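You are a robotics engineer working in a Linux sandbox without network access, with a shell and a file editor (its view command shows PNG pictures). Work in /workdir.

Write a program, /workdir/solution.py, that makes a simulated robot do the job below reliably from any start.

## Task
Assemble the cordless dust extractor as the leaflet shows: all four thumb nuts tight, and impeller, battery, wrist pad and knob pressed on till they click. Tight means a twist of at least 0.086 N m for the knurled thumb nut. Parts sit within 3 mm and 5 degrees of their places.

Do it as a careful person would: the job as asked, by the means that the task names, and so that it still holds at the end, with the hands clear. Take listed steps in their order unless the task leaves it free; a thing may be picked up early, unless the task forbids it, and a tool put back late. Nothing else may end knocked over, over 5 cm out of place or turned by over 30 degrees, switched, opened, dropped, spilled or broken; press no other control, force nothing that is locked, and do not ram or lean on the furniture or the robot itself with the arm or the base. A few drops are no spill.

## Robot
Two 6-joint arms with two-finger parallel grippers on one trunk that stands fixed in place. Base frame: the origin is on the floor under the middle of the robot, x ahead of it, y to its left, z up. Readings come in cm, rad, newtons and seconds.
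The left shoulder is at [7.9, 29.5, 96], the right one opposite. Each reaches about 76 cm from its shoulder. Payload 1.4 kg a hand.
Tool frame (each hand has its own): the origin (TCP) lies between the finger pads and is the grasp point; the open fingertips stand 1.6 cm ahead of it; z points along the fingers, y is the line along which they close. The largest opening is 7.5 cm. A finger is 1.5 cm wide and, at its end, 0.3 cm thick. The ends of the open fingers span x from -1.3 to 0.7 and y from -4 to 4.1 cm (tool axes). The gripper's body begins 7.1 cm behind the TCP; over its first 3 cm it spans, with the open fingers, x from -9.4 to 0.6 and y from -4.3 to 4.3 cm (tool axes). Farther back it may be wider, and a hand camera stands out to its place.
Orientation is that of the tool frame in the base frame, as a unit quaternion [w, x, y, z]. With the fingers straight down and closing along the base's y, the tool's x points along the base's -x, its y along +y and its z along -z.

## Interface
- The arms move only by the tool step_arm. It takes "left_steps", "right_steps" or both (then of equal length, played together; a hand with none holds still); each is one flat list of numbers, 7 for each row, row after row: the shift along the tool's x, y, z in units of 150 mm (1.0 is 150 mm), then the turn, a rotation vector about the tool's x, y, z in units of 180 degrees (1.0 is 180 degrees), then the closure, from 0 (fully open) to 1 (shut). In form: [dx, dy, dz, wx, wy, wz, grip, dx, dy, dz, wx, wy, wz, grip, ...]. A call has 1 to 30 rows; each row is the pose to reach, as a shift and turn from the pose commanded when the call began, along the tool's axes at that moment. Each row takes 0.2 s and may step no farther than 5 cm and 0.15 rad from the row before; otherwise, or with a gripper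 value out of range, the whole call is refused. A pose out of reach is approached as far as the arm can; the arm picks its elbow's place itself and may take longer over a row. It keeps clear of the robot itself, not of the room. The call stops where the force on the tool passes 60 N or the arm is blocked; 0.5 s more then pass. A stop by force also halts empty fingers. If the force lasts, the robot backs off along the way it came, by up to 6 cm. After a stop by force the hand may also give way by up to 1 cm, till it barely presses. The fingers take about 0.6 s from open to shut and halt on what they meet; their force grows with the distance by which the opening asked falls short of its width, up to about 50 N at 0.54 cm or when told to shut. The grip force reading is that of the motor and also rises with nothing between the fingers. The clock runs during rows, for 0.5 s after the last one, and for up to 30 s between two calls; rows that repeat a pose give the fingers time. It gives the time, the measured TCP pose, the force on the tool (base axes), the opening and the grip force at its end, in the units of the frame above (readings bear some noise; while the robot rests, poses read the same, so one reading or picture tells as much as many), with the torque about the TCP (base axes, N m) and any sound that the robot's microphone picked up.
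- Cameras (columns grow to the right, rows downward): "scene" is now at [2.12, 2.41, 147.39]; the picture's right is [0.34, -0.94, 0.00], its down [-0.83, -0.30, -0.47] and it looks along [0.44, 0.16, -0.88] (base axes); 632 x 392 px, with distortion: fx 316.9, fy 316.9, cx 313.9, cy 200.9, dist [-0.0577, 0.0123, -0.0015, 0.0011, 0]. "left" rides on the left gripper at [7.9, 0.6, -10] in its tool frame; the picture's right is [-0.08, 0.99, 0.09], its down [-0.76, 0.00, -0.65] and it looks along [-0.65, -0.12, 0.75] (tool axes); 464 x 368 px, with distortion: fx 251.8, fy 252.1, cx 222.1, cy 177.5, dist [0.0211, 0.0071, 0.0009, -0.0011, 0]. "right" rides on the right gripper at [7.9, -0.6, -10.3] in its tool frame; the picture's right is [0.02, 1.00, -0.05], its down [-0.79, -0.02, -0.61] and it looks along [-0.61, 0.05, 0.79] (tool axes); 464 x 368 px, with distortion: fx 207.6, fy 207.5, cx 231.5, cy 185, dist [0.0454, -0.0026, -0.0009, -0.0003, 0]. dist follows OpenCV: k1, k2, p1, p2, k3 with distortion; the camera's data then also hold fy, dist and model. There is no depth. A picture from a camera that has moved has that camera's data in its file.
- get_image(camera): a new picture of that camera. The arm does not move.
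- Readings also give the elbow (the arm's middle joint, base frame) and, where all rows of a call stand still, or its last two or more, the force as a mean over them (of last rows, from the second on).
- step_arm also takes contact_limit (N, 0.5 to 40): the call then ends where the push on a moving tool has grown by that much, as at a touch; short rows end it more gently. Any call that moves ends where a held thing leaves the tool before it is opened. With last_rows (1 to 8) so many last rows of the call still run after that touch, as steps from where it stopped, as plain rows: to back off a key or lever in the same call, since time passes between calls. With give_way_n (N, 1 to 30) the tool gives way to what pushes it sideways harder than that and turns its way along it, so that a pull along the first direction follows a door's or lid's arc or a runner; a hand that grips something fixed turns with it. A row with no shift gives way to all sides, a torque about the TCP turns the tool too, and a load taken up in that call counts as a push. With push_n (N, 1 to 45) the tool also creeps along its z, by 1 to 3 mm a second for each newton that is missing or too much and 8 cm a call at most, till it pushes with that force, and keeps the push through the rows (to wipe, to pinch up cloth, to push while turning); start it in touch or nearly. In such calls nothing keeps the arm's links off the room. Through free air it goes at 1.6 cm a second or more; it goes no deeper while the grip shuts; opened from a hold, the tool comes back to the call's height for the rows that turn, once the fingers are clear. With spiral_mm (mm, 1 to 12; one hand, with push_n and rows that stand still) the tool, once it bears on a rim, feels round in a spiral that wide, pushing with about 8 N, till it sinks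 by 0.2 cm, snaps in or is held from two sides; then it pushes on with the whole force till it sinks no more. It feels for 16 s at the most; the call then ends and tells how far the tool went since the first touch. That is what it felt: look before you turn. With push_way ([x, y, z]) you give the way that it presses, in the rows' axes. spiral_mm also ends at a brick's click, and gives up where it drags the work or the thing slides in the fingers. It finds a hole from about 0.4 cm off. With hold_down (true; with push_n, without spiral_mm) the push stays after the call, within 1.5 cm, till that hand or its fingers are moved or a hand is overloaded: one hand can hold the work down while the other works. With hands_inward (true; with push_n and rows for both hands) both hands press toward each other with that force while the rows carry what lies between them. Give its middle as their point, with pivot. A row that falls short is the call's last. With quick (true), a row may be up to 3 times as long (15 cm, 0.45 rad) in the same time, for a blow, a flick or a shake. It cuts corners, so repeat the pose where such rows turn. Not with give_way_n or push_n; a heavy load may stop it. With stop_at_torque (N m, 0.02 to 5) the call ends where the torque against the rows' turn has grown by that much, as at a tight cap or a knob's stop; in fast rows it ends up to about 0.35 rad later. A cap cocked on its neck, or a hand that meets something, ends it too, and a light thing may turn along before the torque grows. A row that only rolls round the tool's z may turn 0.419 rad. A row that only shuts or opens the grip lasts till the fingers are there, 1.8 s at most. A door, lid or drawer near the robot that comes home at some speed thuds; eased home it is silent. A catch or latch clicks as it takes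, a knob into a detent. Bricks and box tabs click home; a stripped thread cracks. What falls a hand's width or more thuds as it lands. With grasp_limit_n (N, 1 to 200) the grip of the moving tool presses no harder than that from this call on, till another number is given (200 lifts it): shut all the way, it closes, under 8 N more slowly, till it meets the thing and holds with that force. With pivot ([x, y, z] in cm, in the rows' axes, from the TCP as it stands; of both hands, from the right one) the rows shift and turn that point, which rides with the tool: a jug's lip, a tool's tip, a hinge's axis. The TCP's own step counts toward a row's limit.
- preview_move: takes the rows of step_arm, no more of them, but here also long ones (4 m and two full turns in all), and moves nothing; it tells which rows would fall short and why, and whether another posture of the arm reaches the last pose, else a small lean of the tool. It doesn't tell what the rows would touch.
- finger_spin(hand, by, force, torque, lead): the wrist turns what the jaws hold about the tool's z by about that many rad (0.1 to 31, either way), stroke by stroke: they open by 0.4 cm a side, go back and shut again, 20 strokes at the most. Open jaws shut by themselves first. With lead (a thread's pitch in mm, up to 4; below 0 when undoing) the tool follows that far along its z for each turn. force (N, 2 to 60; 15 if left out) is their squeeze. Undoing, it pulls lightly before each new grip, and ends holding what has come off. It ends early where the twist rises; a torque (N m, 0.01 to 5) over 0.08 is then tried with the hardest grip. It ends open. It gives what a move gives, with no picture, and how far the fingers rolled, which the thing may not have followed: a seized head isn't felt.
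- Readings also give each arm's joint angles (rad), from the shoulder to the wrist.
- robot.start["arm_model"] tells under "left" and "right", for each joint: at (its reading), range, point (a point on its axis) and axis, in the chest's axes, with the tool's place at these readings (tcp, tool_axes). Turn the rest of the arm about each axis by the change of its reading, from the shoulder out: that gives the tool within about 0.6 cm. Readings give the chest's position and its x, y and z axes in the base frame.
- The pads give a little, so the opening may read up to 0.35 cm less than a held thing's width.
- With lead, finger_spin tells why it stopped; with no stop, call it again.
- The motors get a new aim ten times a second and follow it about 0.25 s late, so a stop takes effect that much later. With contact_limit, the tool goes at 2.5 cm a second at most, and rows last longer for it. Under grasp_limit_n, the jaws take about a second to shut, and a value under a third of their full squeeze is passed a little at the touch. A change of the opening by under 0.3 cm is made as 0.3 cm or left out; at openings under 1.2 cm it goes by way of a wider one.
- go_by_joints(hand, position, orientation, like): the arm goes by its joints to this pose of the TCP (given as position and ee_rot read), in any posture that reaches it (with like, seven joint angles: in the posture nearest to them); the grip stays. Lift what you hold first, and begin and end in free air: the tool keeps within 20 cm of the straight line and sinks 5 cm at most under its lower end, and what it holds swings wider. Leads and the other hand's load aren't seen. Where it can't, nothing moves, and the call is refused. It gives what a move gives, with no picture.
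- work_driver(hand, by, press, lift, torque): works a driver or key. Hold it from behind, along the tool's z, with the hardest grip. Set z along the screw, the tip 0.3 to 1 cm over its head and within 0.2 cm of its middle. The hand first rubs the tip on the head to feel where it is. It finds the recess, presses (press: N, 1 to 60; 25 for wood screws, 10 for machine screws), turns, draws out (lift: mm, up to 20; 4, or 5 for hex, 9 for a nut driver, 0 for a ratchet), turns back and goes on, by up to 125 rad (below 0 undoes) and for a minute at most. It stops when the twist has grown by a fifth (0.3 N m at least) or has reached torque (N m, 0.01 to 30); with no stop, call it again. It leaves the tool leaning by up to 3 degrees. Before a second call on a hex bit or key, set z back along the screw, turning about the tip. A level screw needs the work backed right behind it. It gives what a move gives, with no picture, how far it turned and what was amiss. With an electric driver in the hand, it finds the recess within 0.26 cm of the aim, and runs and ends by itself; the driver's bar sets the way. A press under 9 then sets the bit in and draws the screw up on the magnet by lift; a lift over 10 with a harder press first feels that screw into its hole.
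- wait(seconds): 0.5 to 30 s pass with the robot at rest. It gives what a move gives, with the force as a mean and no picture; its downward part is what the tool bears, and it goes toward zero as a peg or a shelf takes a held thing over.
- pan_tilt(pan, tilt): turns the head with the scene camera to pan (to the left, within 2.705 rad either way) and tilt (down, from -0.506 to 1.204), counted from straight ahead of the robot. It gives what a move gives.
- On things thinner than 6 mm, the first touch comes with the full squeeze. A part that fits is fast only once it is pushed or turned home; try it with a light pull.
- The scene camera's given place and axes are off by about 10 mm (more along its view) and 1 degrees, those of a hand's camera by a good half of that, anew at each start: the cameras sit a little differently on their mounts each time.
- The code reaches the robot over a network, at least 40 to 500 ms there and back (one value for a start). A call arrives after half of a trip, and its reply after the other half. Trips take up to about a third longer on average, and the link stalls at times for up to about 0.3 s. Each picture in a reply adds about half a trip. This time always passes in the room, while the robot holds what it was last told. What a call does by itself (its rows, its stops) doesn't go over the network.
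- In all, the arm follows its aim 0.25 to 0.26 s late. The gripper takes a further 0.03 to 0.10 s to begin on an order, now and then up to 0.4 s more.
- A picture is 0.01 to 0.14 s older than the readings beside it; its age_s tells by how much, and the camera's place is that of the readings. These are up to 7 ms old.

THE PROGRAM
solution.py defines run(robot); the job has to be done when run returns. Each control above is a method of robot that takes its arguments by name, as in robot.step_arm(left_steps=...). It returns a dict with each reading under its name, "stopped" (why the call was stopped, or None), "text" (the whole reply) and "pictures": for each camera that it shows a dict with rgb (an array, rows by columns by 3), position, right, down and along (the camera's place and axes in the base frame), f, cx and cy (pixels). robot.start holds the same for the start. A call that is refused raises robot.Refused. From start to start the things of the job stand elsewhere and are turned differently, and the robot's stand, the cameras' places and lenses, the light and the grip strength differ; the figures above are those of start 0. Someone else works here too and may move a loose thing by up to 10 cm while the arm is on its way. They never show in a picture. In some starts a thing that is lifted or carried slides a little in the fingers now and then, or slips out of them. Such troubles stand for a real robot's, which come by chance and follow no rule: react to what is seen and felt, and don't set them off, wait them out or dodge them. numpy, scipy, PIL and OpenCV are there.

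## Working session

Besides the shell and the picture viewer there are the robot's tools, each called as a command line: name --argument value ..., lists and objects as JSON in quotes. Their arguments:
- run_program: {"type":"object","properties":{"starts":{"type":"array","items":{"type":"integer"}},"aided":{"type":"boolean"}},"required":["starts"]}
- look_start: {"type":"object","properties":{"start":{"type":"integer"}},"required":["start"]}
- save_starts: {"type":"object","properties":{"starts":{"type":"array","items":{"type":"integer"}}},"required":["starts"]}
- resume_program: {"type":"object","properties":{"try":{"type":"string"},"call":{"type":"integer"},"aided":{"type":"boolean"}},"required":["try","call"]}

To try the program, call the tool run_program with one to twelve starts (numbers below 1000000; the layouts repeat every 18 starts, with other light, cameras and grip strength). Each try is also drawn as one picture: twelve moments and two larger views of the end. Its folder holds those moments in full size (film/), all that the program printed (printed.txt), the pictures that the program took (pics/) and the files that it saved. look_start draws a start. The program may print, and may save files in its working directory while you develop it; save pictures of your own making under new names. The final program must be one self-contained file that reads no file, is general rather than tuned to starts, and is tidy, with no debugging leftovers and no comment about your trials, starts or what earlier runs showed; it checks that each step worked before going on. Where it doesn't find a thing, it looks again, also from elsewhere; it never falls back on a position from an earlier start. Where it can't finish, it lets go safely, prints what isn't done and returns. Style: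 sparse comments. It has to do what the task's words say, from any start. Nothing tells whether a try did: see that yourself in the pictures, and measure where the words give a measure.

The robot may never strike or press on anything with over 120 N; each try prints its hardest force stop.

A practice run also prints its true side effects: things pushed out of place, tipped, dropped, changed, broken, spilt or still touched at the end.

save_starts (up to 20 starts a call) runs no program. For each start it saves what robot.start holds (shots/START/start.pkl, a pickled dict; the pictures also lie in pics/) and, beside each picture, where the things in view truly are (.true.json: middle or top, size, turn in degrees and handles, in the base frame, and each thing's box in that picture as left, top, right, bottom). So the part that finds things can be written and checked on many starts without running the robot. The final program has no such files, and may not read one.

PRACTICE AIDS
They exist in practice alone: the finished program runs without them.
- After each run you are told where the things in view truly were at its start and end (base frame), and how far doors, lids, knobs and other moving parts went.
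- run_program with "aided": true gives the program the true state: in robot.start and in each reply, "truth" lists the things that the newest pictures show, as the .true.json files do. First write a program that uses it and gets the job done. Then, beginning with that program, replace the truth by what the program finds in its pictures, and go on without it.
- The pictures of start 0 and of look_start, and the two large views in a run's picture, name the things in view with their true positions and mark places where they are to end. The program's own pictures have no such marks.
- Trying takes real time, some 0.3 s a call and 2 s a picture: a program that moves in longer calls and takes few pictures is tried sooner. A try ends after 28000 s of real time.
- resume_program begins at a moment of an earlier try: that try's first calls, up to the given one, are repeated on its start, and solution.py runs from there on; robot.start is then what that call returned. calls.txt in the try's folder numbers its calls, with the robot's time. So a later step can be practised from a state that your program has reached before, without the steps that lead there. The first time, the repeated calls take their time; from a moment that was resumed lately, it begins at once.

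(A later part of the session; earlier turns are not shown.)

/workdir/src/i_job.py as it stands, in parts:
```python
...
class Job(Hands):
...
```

```bash
cd /workdir && cat src/h_hands.py
```

```text
# ---------------------------------------------------------------- picking up, moving and setting down

HANDY = np.array([34, 0])
PLAIN_SIGHT = 100
FIRM = CHASSIS, PAD, KNOB, HOOD


def too_far(chassis):
    return max(apply(chassis, (*BAY, 0))[0] - 46, apply(chassis, (*FAN, 0))[0] - 45, 0)


def remoteness(T, easy=60):
    return max(min(norm((T[:3, 3] - shoulder(side))[:2]) for side in (1, -1)) - easy, 0)


def burden(chassis):
    farthest = max(remoteness(chassis @ shift(*at), 53) for at in STUDS)
    aside = max(abs(chassis[1, 3]) - 7, 0)
    return too_far(chassis) + farthest + 0.4 * aside + 25 * wrap(yaw_of(chassis) - np.pi / 2, np.pi) ** 2


class Hands(Eyes):
    def move_chassis(self, T):
        for thing in self.things:
            if thing.seat is not None:
                thing.T = T @ thing.seat

    def lose(self, thing, point):
        self.things.remove(thing)
        self.last_seen[thing.kind] = np.r_[point[:2], self.level + 0.6]

    def miss(self, thing):
        self.lose(thing, thing.middle)
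        raise Trouble(f"the {thing.kind.name} is not where it was")

    def assembly(self, kinds):
        """The fitted things of these kinds, and their shape on the chassis."""
        group = [t for t in self.things if t.seat is not None and t.kind in kinds]
        return group, [solid.moved(t.seat) for t in group for solid in t.kind.shape]

    def sight_base(self, view, kinds=FIRM, slack=0.5):
        """Finds where the chassis stands, by the fitted things of these kinds."""
        level = pose(rot_z(yaw_of(self.chassis.T)), (*self.chassis.T[:2, 3], self.level))
        group, shape = self.assembly(kinds)
        others, prior = self.in_the_way(view, self.chassis.middle, *group), spread(slack, 0.05, 0.12, 3 * slack)
        if len(outline(view, shape, self.chassis.T, others)[0]) < PLAIN_SIGHT and self.active.held:
            fit = Fit(view, shape, self.chassis.T, spread(0.1, 0.05, 0.12, 0.5), others, (4, 2, 2), level)
            say("  base hidden", view.n, fit.share, fit.count, showgap(gap(fit.T, level))); dev_fit(view, CHASSIS, fit)  #dev
            self.move_chassis(fit.T if fit.share > 0.5 else self.chassis.T)
            return
        fit = Fit(view, shape, self.chassis.T, prior, others, (6, 4, 2, 2), level)
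        if fit.share < 0.75:
            guesses = [level @ spin(turn * DEG) for turn in (0, -5, 5)]
            other = refine(view, shape, search(view, shape, guesses, prior, others) or fit, prior, others, level)
            fit = other if merit(other) > 1.15 * merit(fit) else fit
        say("  base", view.n, fit.share, fit.count, showgap(gap(fit.T, level))); dev_fit(view, CHASSIS, fit)  #dev
        if fit.share < (0.35 if norm(gap(fit.T, level)[:3]) < 0.4 else 0.55) or fit.count < 25:
            raise Trouble(f"the {kinds[0].name} is not where it was")
        self.move_chassis(fit.T)

    def peek(self, arm, T, kinds):
        """Where the load would hide the chassis from the tool pose T, sights it from beside that pose."""
        shape, boxes = self.assembly(kinds)[1], self.obstacles(arm)

        def shown(tool):
            q = arm.cal.joints(tool, 0.03)
            if q is None or tool is not T and self.clearance(arm, q, arm.width, boxes) < 1:
                return 0
            view = arm.foresee(q)
            return len(outline(view, shape, self.chassis.T, [view.fingers, (arm.held.kind.shape, tool @ arm.held.grip)])[0])

        if shown(T) < 1.5 * PLAIN_SIGHT:
            beside = max((T, *(shift(*aside) @ T for radius in (6, 10) for aside in ring(radius, 1, n=8))), key=shown)
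            say("PEEK", shown(T), shown(beside))  #dev
            self.travel(arm, beside)
            view = self.look(arm)
            self.sight_held(view, arm.held)
            self.sight_base(view, kinds)

    def sight_small(self, view, thing):
        kind, prior = thing.kind, spread(1, 0.03, 0.1, 5 if thing.lying else 0.1)

        def fit_near(T):
            return search(view, kind.shape, [T], prior, self.in_the_way(view, thing.middle, thing), 18, 2, (5, 3, 2))

        fit = fit_near(thing.T)
        say("  loose", view.n, kind.name, fit and (round(float(fit.share), 2), int(fit.count), showgap(gap(fit.T, thing.T)))); dev_fit(view, kind, fit)  #dev
        screened = box_distances(packed([(self.shelf.T, SHELF.size)]), np.linspace(thing.middle, view.T[:3, 3], 30)).min() < 1
        if screened and not (fit and fit.share > 0.7 and fit.count > 40):
            return
        over = kind is NUT and not thing.lying and fit_near(thing.T @ pose(FINGERS_DOWN, kind.size[2] * UP))
        if over: say("    over", over.share, merit(over) / merit(fit))  #dev
        if fit and over and over.share > 0.6 and merit(over) > (0.97 if tilt_of(over.T) > 1 else 1.1) * merit(fit):
            thing.T = over.T
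            raise Trouble("the thumb nut lies the other way up")
        if not fit or fit.share < (0.42 if thing.lying else 0.5):
            self.miss(thing)
        T = min(perched(kind, fit.T, fit.eye, packed(self.boxes(thing)), 0.2), default=fit.T,
                key=lambda at: off_line(at[:3, 3], thing.eye, thing.T[:3, 3]) + 0.2 * abs(at[2, 3] - thing.T[2, 3]))
        # A grazing view tells little about how far off the part is.
        ray, back = T[:3, 3] - fit.eye, gap(thing.T, T)[:3]
        weighted = ray * [1, 1, 10]
        thing.T = shift(*ray * (weighted @ back) / (weighted @ ray)) @ T if abs(back[2]) < 0.45 else T

    def sight_large(self, view, thing):
        kind, others, prior = thing.kind, self.in_the_way(view, thing.middle, thing), spread(1, 0.4, 4, 6)
        fit = search(view, kind.shape, [thing.T], prior, others, 18, 2, (5, 3, 2))
        if fit and fit.share < 0.7:
            guesses = [thing.T @ spin(turn * DEG) for turn in range(-14, 15, 7)]
            fit = max(fit, search(view, kind.shape, guesses, prior, others, 45, 5) or fit, key=merit)
        fit = fit and refine(view, kind.shape, fit, prior, others)
        say("  loose", view.n, kind.name, fit and (round(float(fit.share), 2), int(fit.count), showgap(gap(fit.T, thing.T)))); dev_fit(view, kind, fit)  #dev
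        if not fit or fit.share < 0.55:
            self.miss(thing)
        doubt, rest = min(((gap(T, fit.T) @ spread(9, 0.25, 1.3, 90) @ gap(T, fit.T), T)
                           for T in resting(kind, fit.T, fit.eye, self.board.T, 0.5)), key=lambda pair: pair[0])
        thing.T = Fit(view, kind.shape, rest, spread(1, 0.02, 0.3, 5), others, (4, 2, 2)).T if doubt < 9 else fit.T
        say("    rest", doubt, showgap(gap(thing.T, rest)))  #dev

    def sight_held(self, view, thing):
        """Finds how the thing sits in the fingers."""
        kind, T, others = thing.kind, view.tool @ thing.grip, [view.fingers]
        shape = damper_shape(np.clip(view.width, 0.6, 1.4), thing.grip[1, :3]) if kind is DAMPER else kind.shape
        prior = spread(0.5, 0.01, 0.2, 0.1) if kind.small else spread(0.5, 0.04, 1, 2)
        fit = Fit(view, shape, T, prior, others, (6, 4, 2, 2))
        if kind.small and fit.share < 0.7:
            other = max(fit, search(view, shape, [T], prior, others, 20) or fit, key=merit)
            fit = other if other.share > max(fit.share + 0.15, 0.7) else fit
        elif not kind.small and fit.share < 0.85:
            prior = spread(0.5, 0.4, 5, 5)
            guesses = [view.tool @ nudge(thing.grip, np.r_[0, 0, 0, 0, turn * DEG, 0]) for turn in (0, -8, 8)]
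            other = max(fit, search(view, shape, guesses, prior, others, 20) or fit, key=merit)
            other = refine(view, shape, other, prior, others, T)
            fit = other if other.share > fit.share + 0.05 else fit
        say("  held", view.n, kind.name, fit.share, fit.count, showgap(gap(inv(view.tool) @ fit.T, thing.grip))); dev_fit(view, kind, fit)  #dev
        if fit.share < (0.28 if norm(gap(fit.T, T)[:3]) < 0.22 else 0.45):
            raise Trouble(f"the {kind.name} has shifted in the fingers")
        thing.T, thing.grip = fit.T, inv(view.tool) @ fit.T

    def line_up(self, arm, sight, point, tolerance):
        """Hovers so that a dip lands a tool point as at the pose that sight gives; gives that pose."""
        spare = 0.0
        for attempt in range(9):
            goal = sight()
            miss, height = arm.landing(goal, point)[0], arm.height(goal, point)
            askew = abs(miss[3:]).max() > (1.5 + 0.2 * attempt) * DEG
            say("  line_up", showgap(miss), "height", height, "elbow", arm.q[2])  #dev
            if (0.25 if arm.held else -0.2) < height < 1.4 and norm(miss[:2]) < tolerance * (1.3 + 0.25 * attempt) and not askew:
                return goal
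            spare += 0.2 * (height < 0.25)
            if not 0.25 < height < 1.4 or norm(miss[:2]) > 0.6 or askew:
                arm.hover(goal, point, spare)
            arm.trim(goal, point, tolerance)
        raise Trouble("the hand does not come to rest over its aim")

    def holds(self, thing, T, rise=None, ways=None, skip=None):
        """The least strain and its tool pose on a thing at T, by (arm, pitch, hold): to take it, or to put it there from rise."""
        kind, options = thing.kind, {}
        boxes = {arm: self.obstacles(arm, thing, skip) for arm in self.arms}
        if ways is None:
            ways = itertools.product(self.arms, PITCHES, [hold for hold in kind.holds if not hold.lift])
        for arm, pitch, hold in ways:
            least, outward = np.inf, (T[:3, 3] - shoulder(arm.side)) * [1, 1, 0] @ T[:3, :3]
            opening = hold.letting_go if rise else hold.opening
            for tool in sorted(kind.turns @ hold.pose(kind.floor, pitch), key=lambda tool: tool[:3, 0] @ outward):
                strain = self.strain(arm, T @ tool, opening, boxes[arm], rise or kind.headroom, limit=least)
                if strain < least:
                    slant = (pitch / DEG - 10) ** 2 / 1200 + bool(rise) * max(abs(pitch / DEG - 5) - 25, 0) / 3
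                    least, options[arm, pitch, hold] = strain, (strain + hold.cost + slant, tool)
        return options

    def any_holds(self, thing, skip=None):
        return self.holds(thing, thing.T, None, itertools.product(self.arms, PITCHES, thing.kind.holds), skip)

    @staticmethod
    def carry(takes, puts):
        """The easiest (strain, arm, hold, tool pose) that suits both ends of a carry."""
        return min(((takes[key][0] + puts[key][0], key[0], key[2], takes[key][1]) for key in takes if key in puts),
                   key=lambda plan: plan[0], default=(np.inf, None, None, None))

    def grasp(self, arm, thing, hold, tool, sight):
        """Shuts the fingers on a thing whose pose sight mends from a view; tool is their pose on it.
        Tells whether they got all the way down."""
        kind, thing.hold = thing.kind, hold
        say("PICK", kind.name, arm.hand, show(thing.T), "pitch", np.arccos(-(thing.T @ tool)[2, 2]) / DEG, hold.cost); DEV["tag"] = "pick " + kind.name  #dev
        self.travel(arm, above(thing.T @ tool, kind.headroom), hold.opening)
        # Beside the board the last bit goes straight down, as a dip's arc would meet the board's edge.
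        ledge = self.level + 0.05 - apply(thing.T @ tool, finger_points(hold.opening))[:, 2].min()
        ledge, looks = ledge * (ledge > 0.3), itertools.count()

        def aim():
            before = thing.T
            sight(self.look(arm))
            if not kind.small and thing.seat is None:
                thing.T = nudge(before, gap(thing.T, before) / max(next(looks), 1))
            q = arm.cal.joints(thing.T @ tool)
            if q is None or self.clearance(arm, q, hold.opening, self.obstacles(arm, thing), True) < -0.1:
                raise Trouble(f"the {kind.name} needs another hold")
            return shift(z=ledge) @ thing.T @ tool

        goal = self.line_up(arm, aim, TIPS, 0.05 + (0.04 if kind.small else 0.07) * hold.slack)
        if ledge:
            arm.dip(goal, TIPS)
            goal = shift(z=-ledge) @ goal
            arm.glide(shift(z=0.1) @ goal, pace=0.25)
            say("  ledge", ledge, showgap(gap(arm.tool, goal)))  #dev
        grounded = not kind.floor + hold.lift
        arm.dip(goal, TIPS, 3 * grounded)
        say("  dipped", showgap(gap(arm.tool, goal)))  #dev
        landed = arm.tool
        short = grounded * (landed[2, 3] - goal[2, 3])
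        if short < 0.4:
            thing.T = slide_to(thing.T, thing.T[2, 3] + min(short, 0.2), (landed @ arm.cal.mount)[:3, 3])
        arm.grip(0, kind.squeeze)
        say("  gripped", arm.width, arm.reply[arm.hand + "_grasp_force"], showgap(gap(arm.tool, landed)))  #dev
        if not thing.fills(arm.width):
            if kind in (DAMPER, NUT, KNOB):
                self.lose(thing, thing.middle)
            raise Trouble(f"the fingers missed the {kind.name}")
        thing.grip = inv(landed) @ thing.T
        thing.grip[1, 3] -= (thing.grip @ tool)[1, 3]
        return short < 0.4

    def pick(self, arm, thing, hold, tool):
        sight = self.sight_small if thing.kind.small else self.sight_large
        sound = self.grasp(arm, thing, hold, tool, lambda view: sight(view, thing))
        arm.held, arm.took_at = thing, arm.tool
        arm.rise(thing.kind.headroom)
        return sound

    @staticmethod
    def release(arm):
        thing = arm.held
        thing.T = arm.tool @ thing.grip
        arm.grip(thing.hold.letting_go)
        arm.held = thing.grip = None

    def turned_to_suit(self, arm, T, rise):
        """Of the poses that are alike to T for the held thing, the turn that is easiest on the arm."""
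        thing, boxes = arm.held, self.obstacles(arm)
        strains = [self.strain(arm, T @ turn @ inv(thing.grip), thing.hold.letting_go, boxes, rise, 0.4) for turn in thing.kind.turns]
        if min(strains) == np.inf:
            raise Trouble(f"the {thing.kind.name} cannot be put there as it is held")
        return thing.kind.turns[np.argmin(strains)]

    def set_down(self, arm, goal):
        """Lands the tool at goal and lets go."""
        rise = arm.held.kind.headroom
        say("SET DOWN", arm.held.kind.name, show(goal @ arm.held.grip)); DEV["tag"] = "set down"  #dev
        self.travel(arm, shift(z=rise) @ goal)
        arm.glide(shift(z=0.8) @ goal, pace=1.0)
        arm.dip(goal, TIPS, 3)
        self.release(arm)
        arm.rise(rise)

    def spots(self, thing):
        """Free places on the board for a thing, from the robot's front outward."""
        kind = thing.kind
        radius = norm(np.subtract(kind.size[:2], kind.size[3])) + kind.size[3]
        points = apply(self.board.T, lattice((-12, 11, 24), (-36, 36, 73), (BOARD.size[2], BOARD.size[2], 1)))
        lanes = [(shift(*rot_z(bearing) @ [-too_far(self.chassis.T), 0, 0]) @ self.chassis.T, CHASSIS.size) for bearing in (-0.7, 0, 0.7)]
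        room = box_distances(packed([*self.boxes(thing)[2:], *lanes]), points + 0.2 * UP).min(0) - radius
        spots = []
        for point in sorted(points[room > (1.8 if kind.small else 0.8)], key=lambda p: norm(p[:2] - HANDY)):
            if len(spots) < 10 and all(norm(point - spot) > 5.5 for spot in spots):
                spots.append(point)
        return spots

    def put_aside(self, arm):
        """Sets the held thing down at a free place, or else where it was taken."""
        thing, goal = arm.held, arm.took_at
        for spot, yaw in itertools.product(sorted(self.spots(thing), key=lambda p: norm(p - thing.middle)), (0, 1, 2)):
            with contextlib.suppress(Trouble):
                T = pose(rot_z(yaw_of(thing.T) + yaw), spot)
                goal = T @ self.turned_to_suit(arm, T, thing.kind.headroom) @ inv(thing.grip)
                break
        self.set_down(arm, goal)

    def relay(self, thing, puts, limit=np.inf):
        """Moves a thing to a free place, if it can be to one from which it can be taken as one of puts asks.
        Does nothing, and gives False, unless the strain of that is under limit."""
        kind, takes, plans = thing.kind, self.any_holds(thing), []
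        takes = dict(sorted(takes.items(), key=lambda item: item[1][0])[:12])
        for spot, yaw in itertools.product(self.spots(thing) if takes else (), np.arange(0, 360 / kind.fold, 30) * DEG):
            T = pose(rot_z(yaw), spot)
            strain, *plan = self.carry(takes, self.holds(thing, T, ways=takes))
            if strain < np.inf:
                otherwise = 80 + norm(spot[:2] - HANDY) if norm(spot - thing.middle) > 8 else np.inf
                onward = min(self.carry(self.holds(thing, T, ways=puts), puts)[0], otherwise)
                plans += [(strain / 2 + onward, *plan, T)] * bool(onward < limit)
        if plans:
            _, arm, hold, tool, T = min(plans, key=lambda plan: plan[0])
            self.pick(arm, thing, hold, tool)
            self.set_down(arm, T @ self.turned_to_suit(arm, T, kind.headroom) @ inv(thing.grip))
        return bool(plans)

    def hindrances(self, thing):
        """The loose neighbours that keep the fingers from a thing."""
        near = [t for t in self.things if t is not thing and t.seat is None and norm(t.middle - thing.middle) < 18]
        return (t for t in near if self.any_holds(thing, t))

    def stand_up(self, thing):
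        """Rights a small part: the fingers take it leaning one way and set it down leaning the other.
        One that lies too awkwardly for that is first moved out. False if neither can be done."""
        kind, tilt = thing.kind, tilt_of(thing.T)
        foot, top = foot_of(kind, thing.T), np.arctan2(thing.T[1, 2], thing.T[0, 2])
        yaws = np.arange(24) * np.pi / 12
        # Each way of facing the part, with how far its top is then tipped forward.
        facings = [(yaw, s * np.pi) for yaw in yaws[::2] for s in (1, -1)] if tilt > 3 else [(top, tilt), (top + np.pi, -tilt)]
        facings += [(yaw, -lean) for yaw, lean in facings if kind is DAMPER]
        anyhow = [dataclasses.replace(hold, width=1.15 * hold.width, give=0.7) for hold in kind.holds if hold.lift]
        spots, boxes = [tuple(spot) for spot in self.spots(thing)], {arm: self.obstacles(arm, thing) for arm in self.arms}

        def at(hold, point, yaw, pitch):
            return pose(rot_z(yaw), point) @ hold.pose(0, pitch)

        @functools.cache
        def strain(arm, hold, *where):
            return self.strain(arm, at(hold, *where), hold.opening, boxes[arm], kind.headroom) + hold.cost

        def plans(holds, ways):
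            for arm, hold, (facing, lean), before, after in itertools.product(self.arms, holds, ways, PITCHES, PITCHES):
                left, first = lean + before - after, strain(arm, hold, tuple(foot), facing, before)
                upright = abs(left) < 21 * DEG
                if first == np.inf or not upright and abs(abs(left) - np.pi / 2) > 21 * DEG:
                    continue
                for spot, yaw in itertools.product(spots, yaws[::2]):
                    cost = first + strain(arm, hold, spot, yaw, after) + 6 * abs(wrap(left, np.pi / 2)) + abs(before) + abs(after)
                    if cost < np.inf and not upright:
                        cost += 20 + strain(arm, kind.holds[1], spot, yaw, -np.sign(left) * PITCHES[-1] * (holds is not anyhow))
                    if cost < np.inf:
                        yield cost, arm, hold, (foot, facing, before), (spot, yaw, after)

        found = list(plans(kind.holds[1:4:2], facings)) or list(plans(anyhow, [(yaw, np.pi / 2) for yaw in yaws]))
        if not found:
            return False
        _, arm, hold, source, target = min(found, key=lambda plan: plan[0])
        say("STAND UP", tilt / DEG, np.array([*source[1:], *target[1:]]) / DEG)  #dev
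        self.pick(arm, thing, hold, inv(thing.T) @ at(hold, *source))
        self.set_down(arm, at(hold, *target))
        self.lose(thing, thing.middle)
        return True

    def pulls(self, body, handles, skip):
        """Each short, free pull of the chassis or of a loose part: how much it helps, the handle, and the way."""
        hx, hy, _, corner = body.kind.size
        sole = np.vstack([oblong(hx, hy, 0.5, corner=corner), lattice((-hx, hx, 20), (0.6 - hy, hy - 0.6, 25), (0.5, 0.5, 1)),
                          lattice((0.6 - hx, hx - 0.6, 18), (-hy, hy, 2), (0.5, 0.5, 1))])
        load, ill = ([t for t in self.things if t.seat is not None], burden) if body is self.chassis else ([body], remoteness)
        boxes = packed(self.boxes(skip, *load)[2:])
        needed = np.minimum(box_distances(boxes, apply(body.T, sole)).min(1) - 0.15, np.where(boxes[1][:, 0] > 0.3, 2, 1.1))

        def overhang(T):
            return max(0.9, (abs(apply(inv(self.board.T) @ T, sole)[:, :2]) - BOARD.size[:2]).max())

        yield 0, None, None
        for handle, bearing in itertools.product(handles, np.arange(-60, 61, 12) * DEG):
            T, way = flat(body.T), rot_z(bearing) @ [-1, 0, 0]
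            for length in range(1, 7):
                point = apply(T, (*handle.seat[:2, 3], 0))
                lever = point - T[:3, 3]
                T = shift(*point + way) @ spin(np.cross(lever, way)[2] / (hy * hy + lever @ lever)) @ shift(*-point) @ T
                if overhang(T) > overhang(body.T) or (box_distances(boxes, apply(T, sole)).min(1) < np.maximum(needed, 0.3)).any():
                    break
                yield ill(body.T) - ill(T) - 0.1 * length, handle, way * length

    def best_pull(self, body, handles, skip=None):
        return max(self.pulls(body, handles, skip), key=lambda pull: pull[0])

    def rake(self, thing):
        """Draws a flat part nearer with the shut fingertips on top of it; False if that cannot help."""
        hx, hy, top, _ = thing.kind.boxes[0][1]
        seats = [shift(*at) for at in lattice((1.4 - hx, hx - 1.4, 4), (1.4 - hy, hy - 1.4, 4), (top, top, 1))]
        spots = sorted((Thing(SPOT, thing.T @ seat, seat=seat) for seat in seats), key=lambda spot: spot.T[0, 3])[:5]
        takes = {spot: self.holds(spot, spot.T) for spot in spots}
        gain, spot, way = self.best_pull(thing, filter(takes.get, spots))
        if gain < 1:
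            return False
        _, arm, hold, tool = self.carry(takes[spot], takes[spot])
        say("RAKE", spot.seat[:2, 3], way[:2], hold.lean, round(remoteness(thing.T), 1)); DEV["tag"] = "rake"  #dev
        self.travel(arm, above(spot.T @ tool, SPOT.headroom), hold.opening)
        self.sight_large(self.look(arm), thing)
        goal = thing.T @ spot.seat @ tool
        arm.glide(shift(z=0.8) @ goal, pace=1.0)
        arm.dip(goal, TIPS, 4)
        say("  raking", showgap(gap(arm.tool, goal)), arm.q)  #dev
        arm.follow(arm.line(shift(*way) @ arm.tool, 0.3), extra=arm.bearing(2 * unit(way) - 5 * UP, TIPS))
        say("  raked", showgap(gap(arm.tool, goal)), self.look(arm) and truth_of(thing.kind.name))  #dev
        arm.rise(SPOT.headroom)
        thing.T = shift(*way) @ thing.T
        self.take_stock()
        return True

    def drag(self, handle, way):
        """Pulls the chassis by a handle, bit by bit, as long as that helps; False if the handle cannot be got at."""
        def sight(view):
            self.sight_base(view, (*FIRM, FRAME), 1.5)
            handle.T = self.chassis.T @ handle.seat

        handle.T = self.chassis.T @ handle.seat
        takes, start = self.holds(handle, handle.T), self.chassis.T
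        self.move_chassis(shift(*way) @ start)
        _, arm, hold, tool = self.carry(takes, self.holds(handle, self.chassis.T @ handle.seat, ways=takes))
        self.move_chassis(start)
        if arm is None:
            return False
        self.grasp(arm, handle, hold, tool, sight)
        first, handle.grip = arm.tool, None
        for _ in range(7):
            gain, _, way = self.best_pull(self.chassis, [handle])
            if gain < 0.7:
                break
            before = arm.tool
            T = shift(*(gap(before, first)[:3] + unit(way) * min(norm(way), 2.5))[:2]) @ first
            if arm.cal.joints(T, 0.1) is None:
                break
            arm.follow(arm.line(T, 0.4), extra=arm.bearing(3 * unit(way), TIPS))
            self.move_chassis(shift(*gap(arm.tool, before)[:2]) @ self.chassis.T)
            sight(self.look(arm))
            say("DRAG", handle.seat[:2, 3], way, show(self.chassis.T), showgap(gap(arm.tool, T)))  #dev
        arm.relax()
        arm.grip(hold.opening)
        arm.rise(handle.kind.headroom)
        sight(self.look(arm))
        return True

    def draw_near(self, clear_way):
        """Slides the chassis toward the robot, by a stud or the impeller's hub, as far as that helps and the way is free."""
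        for _ in range(6):
            handles = self.assembly([IMPELLER])[0] or [Thing(STUD, None, seat=shift(*at)) for at in STUDS]
            urgent = clear_way and too_far(self.chassis.T) > 4.5
            handles += [Thing(PIN, None, seat=shift(*SHAFT))] * bool(urgent)
            gain, handle, way = self.best_pull(self.chassis, handles)
            if gain > 2.5:
                if not self.drag(handle, way):
                    return
                continue
            blocking = [t for t in self.things if urgent and t.seat is None and t.kind not in (FRAME, IMPELLER)
                        and self.best_pull(self.chassis, handles, t)[0] > 3]
            if not blocking or not self.relay(blocking[0], {}):
                return
```

```bash
cd /workdir && dev/pics 039_start164 1458 1513 5; grep -n "SPOT" src/*.py | head; sed -n 1458,1520p runs/039_start164/calls.txt | cut -c1-220
```

```text
src/c_parts.py:170:SPOT = Kind("spot", [], (0, 0, 1, 0), tuple(Hold(0, slack=0.3, cost=3 * abs(lean), lean=lean) for lean in np.arange(-3, 4) * 0.28))
src/h_hands.py:375:        spots = sorted((Thing(SPOT, thing.T @ seat, seat=seat) for seat in seats), key=lambda spot: spot.T[0, 3])[:5]
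src/h_hands.py:382:        self.travel(arm, above(spot.T @ tool, SPOT.headroom), hold.opening)
src/h_hands.py:390:        arm.rise(SPOT.headroom)
1458 2944.4 s step_arm
1459 2944.6 s get_image
1460 2946.9 s step_arm
1461 2948.5 s step_arm
1462 2949.8 s step_arm
1463 2949.9 s get_image
1464 2952.4 s step_arm
1465 2953.9 s step_arm
1466 2956.0 s step_arm
1467 2957.7 s step_arm
1468 2959.0 s step_arm
1469 2960.5 s step_arm
1470 2960.7 s get_image
1471 2963.7 s step_arm
1472 2963.8 s get_image
1473 2967.9 s step_arm
1474 2968.0 s get_image
1475 2974.1 s step_arm
```

View /workdir/v/a.png

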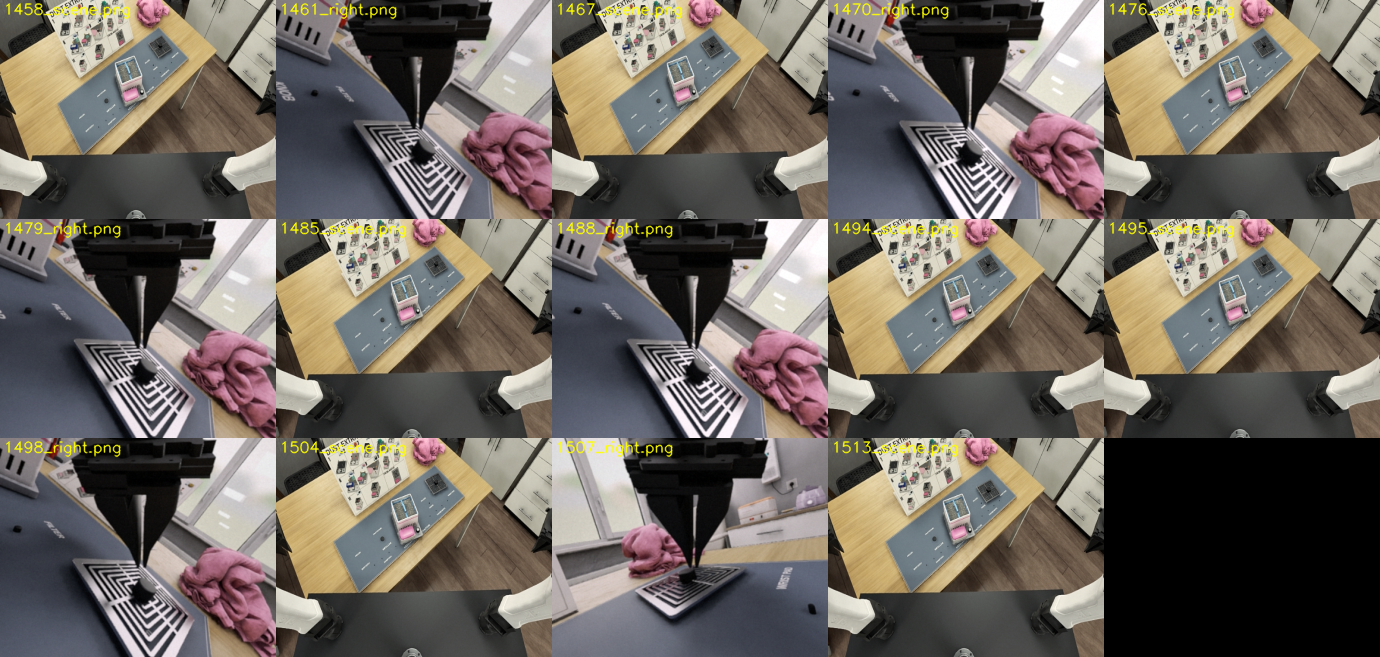

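```bash
cd /workdir && cat src/e_arm.py
```

```text
# ---------------------------------------------------------------- one arm

class Trouble(Exception):
    """A step did not go as planned."""


class Arm:
    """Drives an arm by its joints, allowing for their friction and play. q is where the links stand."""

    PLAY = np.array([2.6, 1.0, 0.3, 0.8, 1.8, 2.0]) * 1e-3
    DRAG = np.array([8, 30, 15, 17, 18, 20]) * 1e-3
    STIFFNESS = np.array([80, 80, 80, 10, 10, 10.0])

    def __init__(self, robot, hand, sounds):
        self.robot, self.hand, self.side = robot, hand, 1 if hand == "left" else -1
        self.motor = read_joints(hand, self.side, robot.start)
        self.q, self.aim, self.load = self.motor.copy(), self.motor.copy(), 0.0
        self.trail = np.outer([0, 1, -1], self.DRAG)
        self.stick = self.trail.copy()
        self.width = self.opening = robot.start[hand + "_grip_width"]
        self.first_view = View(robot.start["pictures"].get(hand) or robot.get_image(camera=hand)["pictures"][hand])
        self.cal = Calibration(self.side, inv(forward(self.side, self.q)) @ self.first_view.given)
        self.held, self.sounds, self.twist = None, sounds, 0.0
        self.bound_for = self.took_at = self.tool
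        self.adrift = self.hemmed_in = False

    @property
    def tool(self):
        return self.cal.tool(self.q)

    def read(self, reply, aims=()):
        self.reply = reply  #dev
        self.motor = read_joints(self.hand, self.side, reply)
        self.q = np.clip(self.q, self.motor - self.PLAY, self.motor + self.PLAY)
        self.width = reply[self.hand + "_grip_width"]
        self.twist = reply[self.hand + "_wrist_torque"][2]
        self.sounds.append(str(reply.get("heard", "")))
        why = reply["stopped"] or next((f"{key}: {reply[key]}" for key in reply if "out of reach" in key), None)
        self.hemmed_in = "robot's body" in reply["text"]
        dev_reply(self, reply)  #dev
        if why:
            self.aim, self.adrift = self.motor - self.load, True
            short = aims and not reply["stopped"] and re.search(r"row (\d+):.*?short by ([\d.]+) cm", why)
            if short:  # unlike a stop, this leaves the motors pressing
                before, row = aims[int(short[1]) - 1:][:2]
                length = norm(gap(forward(self.side, row), forward(self.side, before))[:3])
                self.aim = row + (before - row) * float(short[2]) / max(length, float(short[2]), 0.01)
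            raise Trouble(why)

    def resync(self):
        """After a stop, gives the robot an outright pose again for later rows to count from."""
        T = forward(self.side, self.motor)
        with contextlib.suppress(self.robot.Refused):
            reply = self.robot.go_by_joints(hand=self.hand, position=T[:3, 3].tolist(), orientation=to_quaternion(T[:3, :3]),
                                            like=np.insert(self.motor, 2, 0).tolist())
            self.aim, self.adrift = self.motor - self.load, False
            self.read(reply)

    def play(self, aims, opening=None, **options):
        """Sends the motors through these aims, plus what it takes to bear the load; the fingers move toward the end."""
        rows, last = [], self.aim
        for aim in aims:
            step = gap(forward(self.side, aim), forward(self.side, last))
            parts = int(max(norm(step[:3]) / 4.5, norm(step[3:]) / 0.14)) + 1
            rows += [last + (aim - last) * (k + 1) / parts for k in range(parts)]
            last = aim
        for first in range(0, len(rows), 30):
            origin, aims, steps = inv(forward(self.side, self.aim + self.load)), [self.aim, *rows[first:first + 30]], []
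            self.load = self.bearing(self.held.kind.weight * UP, self.held.grip[:3, 3]) if self.held else 0.0
            for row, self.aim in enumerate(aims[1:], first):
                self.opening = self.opening if opening is None or row < len(rows) - 7 else opening
                T = origin @ forward(self.side, self.aim + self.load)
                steps += [*T[:3, 3] / 15, *rotvec(T[:3, :3]) / np.pi, np.clip(1 - self.opening / 7.5, 0, 1)]
            self.read(self.robot.step_arm(**{self.hand + "_steps": [float(x) for x in steps]}, **options), aims)

    def ease(self, aim):
        """Nears an aim ever more slowly, so that the motors do not overshoot it."""
        self.play([aim + (self.aim - aim) * left for left in (0.5, 0.25, 0.11, 0.04, 0)])

    def relax(self):
        """Lets a push die away."""
        self.play(np.linspace(self.aim, self.motor, 3 + int(abs(self.aim - self.motor).max() / 0.015))[1:])

    def back_off(self):
        """Draws away from the robot's own body."""
        self.play([self.aim + np.linalg.lstsq(self.jacobian(TIPS), [2, 0, 1, 0, 0, 0], rcond=None)[0]])

    def follow(self, path, opening=None, extra=0.0):
        """Leads the links along a path of joint angles, each motor aiming ahead by its friction."""
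        aims, way, turn, last = [], np.zeros(6, int), self.q.copy(), self.q.copy()
        for q in path:
            now = np.where(abs(q - last) > 0.0006, np.sign(q - last), way).astype(int)
            turn = np.where(now != way, last, turn)
            way, last = now, np.where((q - last) * now > 0, q, last)
            aims.append(q + way * self.PLAY + self.trail[way, range(6)])
        before = self.motor
        self.play(np.array(aims) + extra, opening)
        ran = (abs(last - turn) > 0.02) & (abs(self.motor - before) > 0.008)
        if not np.any(extra):
            self.q = np.where(ran, self.motor - way * self.PLAY, self.q)
            lag = way * np.clip(way * (self.aim - self.motor), 0.4 * self.DRAG, 1.8 * self.DRAG)
            ran[1:4] &= self.q[2] > STRETCHED
            self.trail[way, range(6)] += 0.5 * ran * (lag - self.trail[way, range(6)])

    def sweep(self, q0, q1, pace=4.0):
        """Rows of an even joint move in steps of up to pace cm, easing off at the end."""
        poses = [forward(self.side, q0 + (q1 - q0) * k / 6) for k in range(7)]
        steps = np.array([gap(a, b) for a, b in zip(poses[1:], poses)])
        n = int(6 * max(norm(steps[:, :3], axis=1).max(), norm(steps[:, 3:], axis=1).max() * 31) / pace) + 1
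        return [q0 + (q1 - q0) * k / n for k in (*range(1, n), n - 0.4, n - 0.1, n)]

    def line(self, T, pace=2.0):
        """Rows of a straight move of the tool, as far as it can go."""
        start, path = self.tool, []
        step = gap(T, start)
        n = int(max(norm(step[:3]), 31 * norm(step[3:])) / pace) + 1
        for k in (*range(1, n), n - 0.4, n - 0.1, n):
            q = self.cal.joints(nudge(start, step * k / n), 0.02)
            if q is None:
                break
            path.append(q)
        return path or [self.q]

    def glide(self, T, pace):
        self.follow(self.line(T, pace))

    def rise(self, height, pace=2.0):
        """Goes straight up; where the arm is too short for that, the shoulder does the rest."""
        goal = above(self.tool, height)
        path = self.line(goal, pace)
        lacking = goal[2, 3] - self.cal.tool(path[-1])[2, 3]
        if lacking > 0.3:
            path += self.sweep(path[-1], self.raised(path[-1], lacking), pace)
        self.follow(path)

    def grip(self, opening, squeeze=200):
        self.play([self.motor] * (3 if opening else 7), opening, grasp_limit_n=float(squeeze))

    def jacobian(self, point):
        return jacobian(self.side, self.q, apply(forward(self.side, self.q), point))

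    def landing(self, goal, point):
        """For a tool point that is to land as at goal by a dip of the shoulder alone:
        the miss as things stand, and the joint steps that mend it."""
        tool = self.tool
        here = apply(tool, point)
        error = np.r_[apply(goal, point) - here, gap(goal, tool)[3:]]
        J = self.jacobian(point)
        weight = np.array([100, 100, 100, 50, 50, 150])
        steps = np.linalg.lstsq(np.vstack([J * weight[:, None], np.diag([100, 0, 1e5, 20, 20, 20])]),
                                np.r_[error * weight, np.zeros(6)], rcond=None)[0]
        return error - J[:, 1] * error[2] / J[2, 1], steps

    def height(self, goal, point):
        return (apply(self.tool, point) - apply(goal, point))[2]

    def raised(self, q, height):
        """Joint angles q with the shoulder alone lifting the tool by height."""
        return q + np.eye(6)[1] * height / jacobian(self.side, q)[2, 1]

    def undip(self, height):
        self.follow(self.sweep(self.q, self.raised(self.q, height), 1.0))

    def hover(self, goal, point, spare):
        """Comes straight down to where a short dip leads to goal."""
        q = self.cal.joints(goal)
        if q is None:
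            raise Trouble("the place is out of reach")
        arc = jacobian(self.side, q)[:3, 1]
        height = np.clip(0.45 * abs(arc[2]) / norm(arc[:2]), 0.45, 0.85) + spare
        start = self.cal.tool(self.raised(q, height))
        if self.height(goal, point) < 1.5:
            self.rise(2 - self.height(goal, point), pace=1.0)
        if norm(gap(start, self.tool)[:2]) > 0.4 or self.height(goal, point) > 3.5:
            self.glide(shift(z=min(self.height(goal, point), 2.8) - height) @ start, pace=1.0)
        self.glide(start, pace=0.7)
        if self.height(goal, point) > height + 0.45:
            self.dip(shift(z=height) @ goal, point)

    def trim(self, goal, point, tolerance):
        """Mends the landing with the joints that move in fine steps."""
        start = self.q
        for attempt in range(6):
            miss, steps = self.landing(goal, point)
            say("   trim", showgap(miss), steps * 1e3)  #dev
            way = (np.sign(steps) * (abs(steps) > [0.0012, 9, 9, tolerance / 30, tolerance / 25, 0.007])).astype(int)
            near = norm(miss[:2]) < tolerance * (1 + 0.15 * attempt) and abs(miss[5]) < 0.009
            if near or not way.any() or self.height(goal, point) < 0.2:
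                return
            wanted = np.where(way, self.q + steps + way * self.PLAY, self.motor)
            self.ease(wanted + self.stick[way, range(6)])
            lead = way * (self.stick[way, range(6)] + 0.6 * (wanted - self.motor))
            self.stick[way, range(6)] = way * np.clip(lead, 0.3 * self.DRAG, 2.2 * self.DRAG)
        if norm(miss[:2]) > 0.2 and abs(self.q - start).max() < 0.001:
            self.stick = np.outer([0, 1, -1], self.DRAG)
            raise Trouble("something holds the hand up")

    def bearing(self, force, point):
        """How far ahead the motors must aim for a tool point to bear with this force."""
        return self.jacobian(point)[:3].T @ force / 100 / self.STIFFNESS

    def dip(self, goal, point, force=0.0):
        """Lowers the shoulder alone till the tool point is at its goal, and bears on it."""
        step = self.bearing(-force * UP, point)[1] - self.height(goal, point) / self.jacobian(point)[2, 1]
        aims = np.tile(self.motor, (5, 1))
        aims[:, 1] = self.q[1] + self.PLAY[1] + self.trail[1, 1] + step * np.array([0.25, 0.5, 0.75, 1, 1])
        self.play(aims)

    def lower(self, T, point):
        self.follow(self.line(T, 0.4), extra=self.bearing(-2 * UP, point))

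    def look(self):
        reply = self.robot.get_image(camera=self.hand)
        self.sounds.append(str(reply.get("heard", "")))
        if "heard" in reply: say("  !! look", reply["heard"])  #dev
        view = View(reply["pictures"][self.hand])
        view.q, view.width = self.q.copy(), self.width
        self.place(view)  #dev
        dev_view(self, view, reply)  #dev
        return self.place(view)

    def foresee(self, q):
        """A stand-in for the view from joint angles q, good for telling what it would show."""
        view = copy.copy(self.first_view)
        view.q, view.width = q, self.width
        return self.place(view)

    def place(self, view):
        view.tool = self.cal.tool(view.q)
        view.T = view.tool @ self.cal.mount
        view.fingers = (finger_shape(round(view.width, 2)), view.tool)
        return view

    def learn_fingers(self, view):
        """Notes where the camera sees its own fingers."""
        camera, view.T = view.T, self.cal.mount
        shape, prior = view.fingers[0], spread(0.8, 0.8, 1, 1)
        if self.cal.finger_fits:
            fit = Fit(view, shape, np.eye(4), prior)
        else:
            fit = search(view, shape, [shift(z=z) for z in (-0.7, 0, 0.7)], prior, radius=30, reaches=(10, 7, 4, 3, 2))
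        if fit and fit.share > 0.5:
            cov = np.linalg.inv(fit.info / 10 + prior) + np.linalg.inv(spread(0.03, 0.03, 0.3, 0.3))
            self.cal.finger_fits.append((inv(view.T) @ fit.T, np.linalg.inv(cov)))
        view.T = camera
```

```bash
cd /workdir && cat dev/full.py dev/only.py dev/build.sh; grep -n "def strain" -A32 src/f_room.py; grep -n "def above" -A12 src/*.py; sed -n 120,185p src/c_parts.py
```

```text
def run(robot):
    DEV['patience'] = 5; first = 0; t0 = time.time()
    try:
        if robot.start['clock'] > 1:
            q = np.r_[robot.start['left_joint angles'], robot.start['right_joint angles']][[0, 1, 3, 4, 5, 6, 7, 8, 10, 11, 12, 13]]
            import glob
            far = lambda p: abs(np.concatenate([a[0]['motor'] for a in pickle.load(open(p, 'rb'))['arms']]) - q).max()
            p = min(sorted(glob.glob('/workdir/runs/*/cp_s*.pkl'))[::-1], key=far); say('restore', p, far(p))
            H = restore(robot, Job, p[len('/workdir/runs/'):-4]); first = int(p.split('cp_s')[1][:2])
        else:
            H = Job(Counted(robot)); H.get_ready()
        for k in [k for k in ONLY if k >= first]:
            checkpoint(H, 's%02d' % k); say('STEP', k, STEPS[k].kind.name, 'real', int(time.time() - t0)); DEV['deadline'] = min(time.time() + 4200, t0 + LIMIT)
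            try: H.do(STEPS[k])
            except Exception as e:
                say('FAILED', k, e, '' if isinstance(e, Trouble) else traceback.format_exc()); print('failed', k, e)
                if DEV['tag'] != 'tighten': return
                DEV['deadline'] = t0 + LIMIT; H.recover()
        H.park(); H.overview(); say('FINAL', *[s.kind.name[-4:] + true_rel(s.kind.name, s.seat)[4:] for s in STEPS], 'real', int(time.time() - t0))
    except Exception: say('CRASH', traceback.format_exc()); print('crash')
LIMIT = 5400
ONLY = range(16)
LIMIT = 900
ONLY = range(2)
#!/bin/bash
# usage: build.sh [experiment.py]   (dev build)   |  build.sh final
cd /workdir
if [ "$1" = final ]; then python3 - <<'P'
import glob
parts=['\n'.join(l for l in open(f).read().split('\n') if not l.endswith('#dev')).strip('\n') for f in sorted(glob.glob('src/[a-z]_*.py'))]
open('solution.py','w').write('\n\n\n'.join(parts)+'\n')
P
else cat src/[a-z]_*.py dev/hooks.py "$@" > solution.py; fi
python3 -c "exec(open('/workdir/solution.py').read())" && wc -l solution.py
110:    def strain(self, arm, T, opening, boxes, rise, care=1.0, limit=np.inf):
111-        """How awkward it is to land the tool at T from rise above it; inf where it cannot be done or passes limit."""
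112-        q = arm.cal.joints(T, 0.08 * care)
113-        if q is None:
114-            return np.inf
115-        strain = 0.1 / min(0.4, *(q - JOINT_LOW), *(JOINT_HIGH - q)) + 0.15 / (q[2] - 0.3) ** 2 + 0.15 * q[5] ** 2
116-        strain += (20 / norm((T[:3, 3] - shoulder(arm.side))[:2])) ** 2
117-        strain += 5 * sum(norm(gap(T, was)[:2]) < 2.5 and norm(gap(T, was)[3:]) < 0.4 for was in self.spoiled)
118-        high = arm.cal.joints(above(T, rise), 0.055 * care) if strain + 1 / 1.2 < limit else None
119-        if high is None:
120-            return np.inf
121-        room = self.clearance(arm, q, opening, boxes, True)
122-        if room > 0:
123-            room = min(room, self.clearance(arm, high, opening, boxes, True))
124-        return strain + 0.2 / (high[2] - 0.3) ** 2 + 1 / min(room, 1.2) if room > 0.12 * care ** 2 else np.inf
125-
126-    def lifted(self, arm, q, height):
127-        """Joint angles near q with the tool at least this high over the board."""
128-        T = arm.cal.tool(q)
129-        out = unit((T[:3, 3] - shoulder(arm.side)) * [1, 1, 0])
130-        for away, pitch in ((0, 0), (0, 0.15), (-3, 0.1), (3, 0.3), (0, 0.45), (6, 0.6), (9, 0.8)):
131-            step = np.r_[away * out + max(0, self.level + height - T[2, 3]) * UP, pitch * np.cross(out, UP)]
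132-            raised = arm.cal.joints(nudge(T, step), 0.05)
133-            if raised is not None:
134-                return raised
135-        return q
136-
137-    def travel(self, arm, T, opening=None):
138-        """Moves the tool to T through free air."""
139-        if arm is not self.active:
140-            self.park()
141-            self.active, arm.adrift = arm, True
142-        if arm.adrift:
src/f_room.py:14:def above(T, rise):
src/f_room.py-15-    """A tool pose higher by rise, and a little farther out where it is close to the robot."""
src/f_room.py-16-    return shift(x=np.clip(19 - T[0, 3], 0, 1.5), z=rise) @ T
src/f_room.py-17-
src/f_room.py-18-
src/f_room.py-19-def lattice(*ranges):
src/f_room.py-20-    return np.array(list(itertools.product(*(np.linspace(*r) for r in ranges))))
src/f_room.py-21-
src/f_room.py-22-
src/f_room.py-23-@functools.lru_cache(64)
src/f_room.py-24-def finger_points(opening):
src/f_room.py-25-    heights, points = (-7.1, -5.5, -1.3, 1.6), []
src/f_room.py-26-    for z in (1.6, 1.3, 1, 0.6, *np.linspace(0, -7.1, 9)):
        height = floor + self.lift + abs(np.sin(self.lean)) * self.opening / 2
        return pose(rot_z(self.yaw) @ rot([self.lean, 0, 0]), (self.x, self.y, height)) @ grip_pose(np.zeros(3), 0, pitch)


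@dataclasses.dataclass(eq=False)
class Kind:
    """size: half length, half width, height, corner radius. fold: how many ways round it fits.
    floor: how high the fingertips hold it. give: how much narrower it may read in the grip."""
    name: str
    shape: list
    size: tuple
    holds: tuple = ()
    fold: int = 24
    floor: float = 0.0
    squeeze: float = 30.0
    give: float = 0.35
    boxes: tuple = ()
    count: int = 1
    weight: float = 0.0

    @property
    def small(self):
        return self.size[0] < 2

    @property
    def headroom(self):
        return self.size[2] - self.floor + 1.5

    def turns(self):
        return np.array([spin(2 * np.pi * k / self.fold) for k in range(self.fold)])


def round_holds(width):
    awkward = ((0, 0, 0.35), (-0.4, 0, 0.35), (0, 0, 0.5), (-0.4, 0, 0.5), (-0.65, 0, 0.45),
               (-0.3, 0.2, 0.2), (-0.2, 0.4, 0.05), (0, 0.55, 0.01), (0, 0.7, 0.01))
    makeshifts = (Hold(width, x, 0.3 * lean, slack=0.7, cost=6 * lift + 9 * abs(lean) + abs(x + 0.3), lift=lift, lean=lean)
                  for x, slant, lift in awkward for lean in {slant, -slant})
    return Hold(width), Hold(width, slack=0.7, cost=1), Hold(width, -0.4, slack=0.8, cost=2), *makeshifts


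def hub_holds(width):
    return tuple(Hold(width, yaw=k * 15 * DEG) for k in range(6))


CHASSIS = Kind("chassis", chassis_shape(), (6.7, 9.2, 6, 0.8), fold=1, boxes=(
    ((0, 0), (6.7, 9.2, DECK, 0.8)), (FAN, (5.45, 5.45, PLATE, 0)), (SHAFT, (0.4, 0.4, SHAFT_TOP, 0.4)),
    *(((BAY[0] + x, BAY[1]), (0.15, 2.2, 2.5, 0)) for x in (-3.65, 3.65)), *((at, (0.2, 0.2, STUD_TOP, 0.2)) for at in STUDS)))
STUD = Kind("stud", [], (0.2, 0.2, STUD_TOP, 0.2), (Hold(0.4, slack=2),), floor=3.8, squeeze=25)
PIN = Kind("knob's shaft", [], (0.3, 0.3, SHAFT_TOP, 0.3), (Hold(0.6, slack=1.6),), floor=1.7, squeeze=25)
SPOT = Kind("spot", [], (0, 0, 1, 0), tuple(Hold(0, slack=0.3, cost=3 * abs(lean), lean=lean) for lean in np.arange(-3, 4) * 0.28))
DAMPER = Kind("damper", damper_shape(), (0.7, 0.7, 1, 0.7), round_holds(1.4), squeeze=13, give=0.8, count=4)
NUT = Kind("thumb nut", nut_shape(), (0.88, 0.88, 1.3, 0.88), round_holds(1.75), squeeze=20, count=4)
KNOB = Kind("knob", [turned([(1.09, 0), (1.08, 1.36), (0.96, 1.48)], "dark"), spot(0.76, 1.48, "light", n=32)],
            (1.1, 1.1, 1.5, 1.1), round_holds(2.15))
FRAME = Kind("fan frame", frame_shape(), (4, 4, 2.5, 0.5), hub_holds(2.36), 4, floor=0.45, squeeze=40, weight=0.35)
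IMPELLER = Kind("impeller", impeller_shape(), (3.6, 3.6, 3.2, 3.6), (Hold(2.0),), floor=2.1, squeeze=45,
                boxes=(((0, 0), (3.6, 3.6, 1.7, 3.6)), ((0, 0), (1.3, 1.3, 3.2, 1.3))))
BATTERY = Kind("battery", battery_shape(), (3.45, 1.85, 1.9, 0.5),
               (Hold(3.7), Hold(3.7, slack=0.7, cost=1), Hold(6.85, yaw=np.pi / 2, slack=0.65, cost=2)), 2, floor=0.6, weight=0.4)
PAD = Kind("wrist pad", pad_shape(), (4.15, 2.55, 3.5, 0.4), (Hold(5.1), Hold(5.1, slack=0.7, cost=1)), 2, floor=0.9)
HOOD = Kind("hood", hood_shape(), (5.8, 5.8, 8.4, 0.5),
            tuple(Hold(0.3, x, y) for x in (0, -2.5) for y in (5.65, -5.65)), 4, floor=6.7, squeeze=45, weight=0.8,
            boxes=tuple((at, (*half, 8.4, 0)) for half, at in four_sides(5.65, 5.8, 0.15)))
FILTER = Kind("filter", filter_shape(), (5.4, 5.4, 2.2, 0.3),
              (Hold(0.8, yaw=np.pi / 2), Hold(4.0, slack=1, cost=2),
```

```bash
cd /workdir && grep -h -A3 "RAKE" runs/03[4-8]_*/out.txt | grep -E "RAKE|rak" | cut -c1-260 | head -60; grep -l RAKE runs/03*/out.txt
```

```text
2548.8 RAKE 10 [-4.4   1.47] [-5.8  -1.55] 0.84 15.7
2575.4 RAKE 6 [-4.4  4.4] [-6.  0.] 0.0 9.6
2477.7 RAKE 10 [1.33 1.33] [-4.  0.] -0.28 6.8
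2591.7 RAKE 9 [-4.4   1.47] [-5.87 -1.25] 0.84 14.3
2620.6 RAKE 5 [-4.4  4.4] [-6.  0.] 0.0 8.2
2930.6 RAKE 5 [4. 4.] [-2.74 -1.22] 0.0 6.7
3053.2 RAKE 9 [-4.4   1.47] [-5.87 -1.25] 0.84 14.2
3082.8 RAKE 5 [-4.4  4.4] [-6.  0.] 0.0 8.0
runs/035_start110/out.txt
runs/036_start128/out.txt
runs/038_start146/out.txt
```

```bash
cd /workdir && cat > dev/only.py <<'E'
LIMIT = 700
ONLY = [15]
def _fit(self, arm, step):
    raise SystemError("picked")
Job.fit = _fit
E
dev/build.sh dev/full.py dev/only.py
```

```text
2538 solution.py
```

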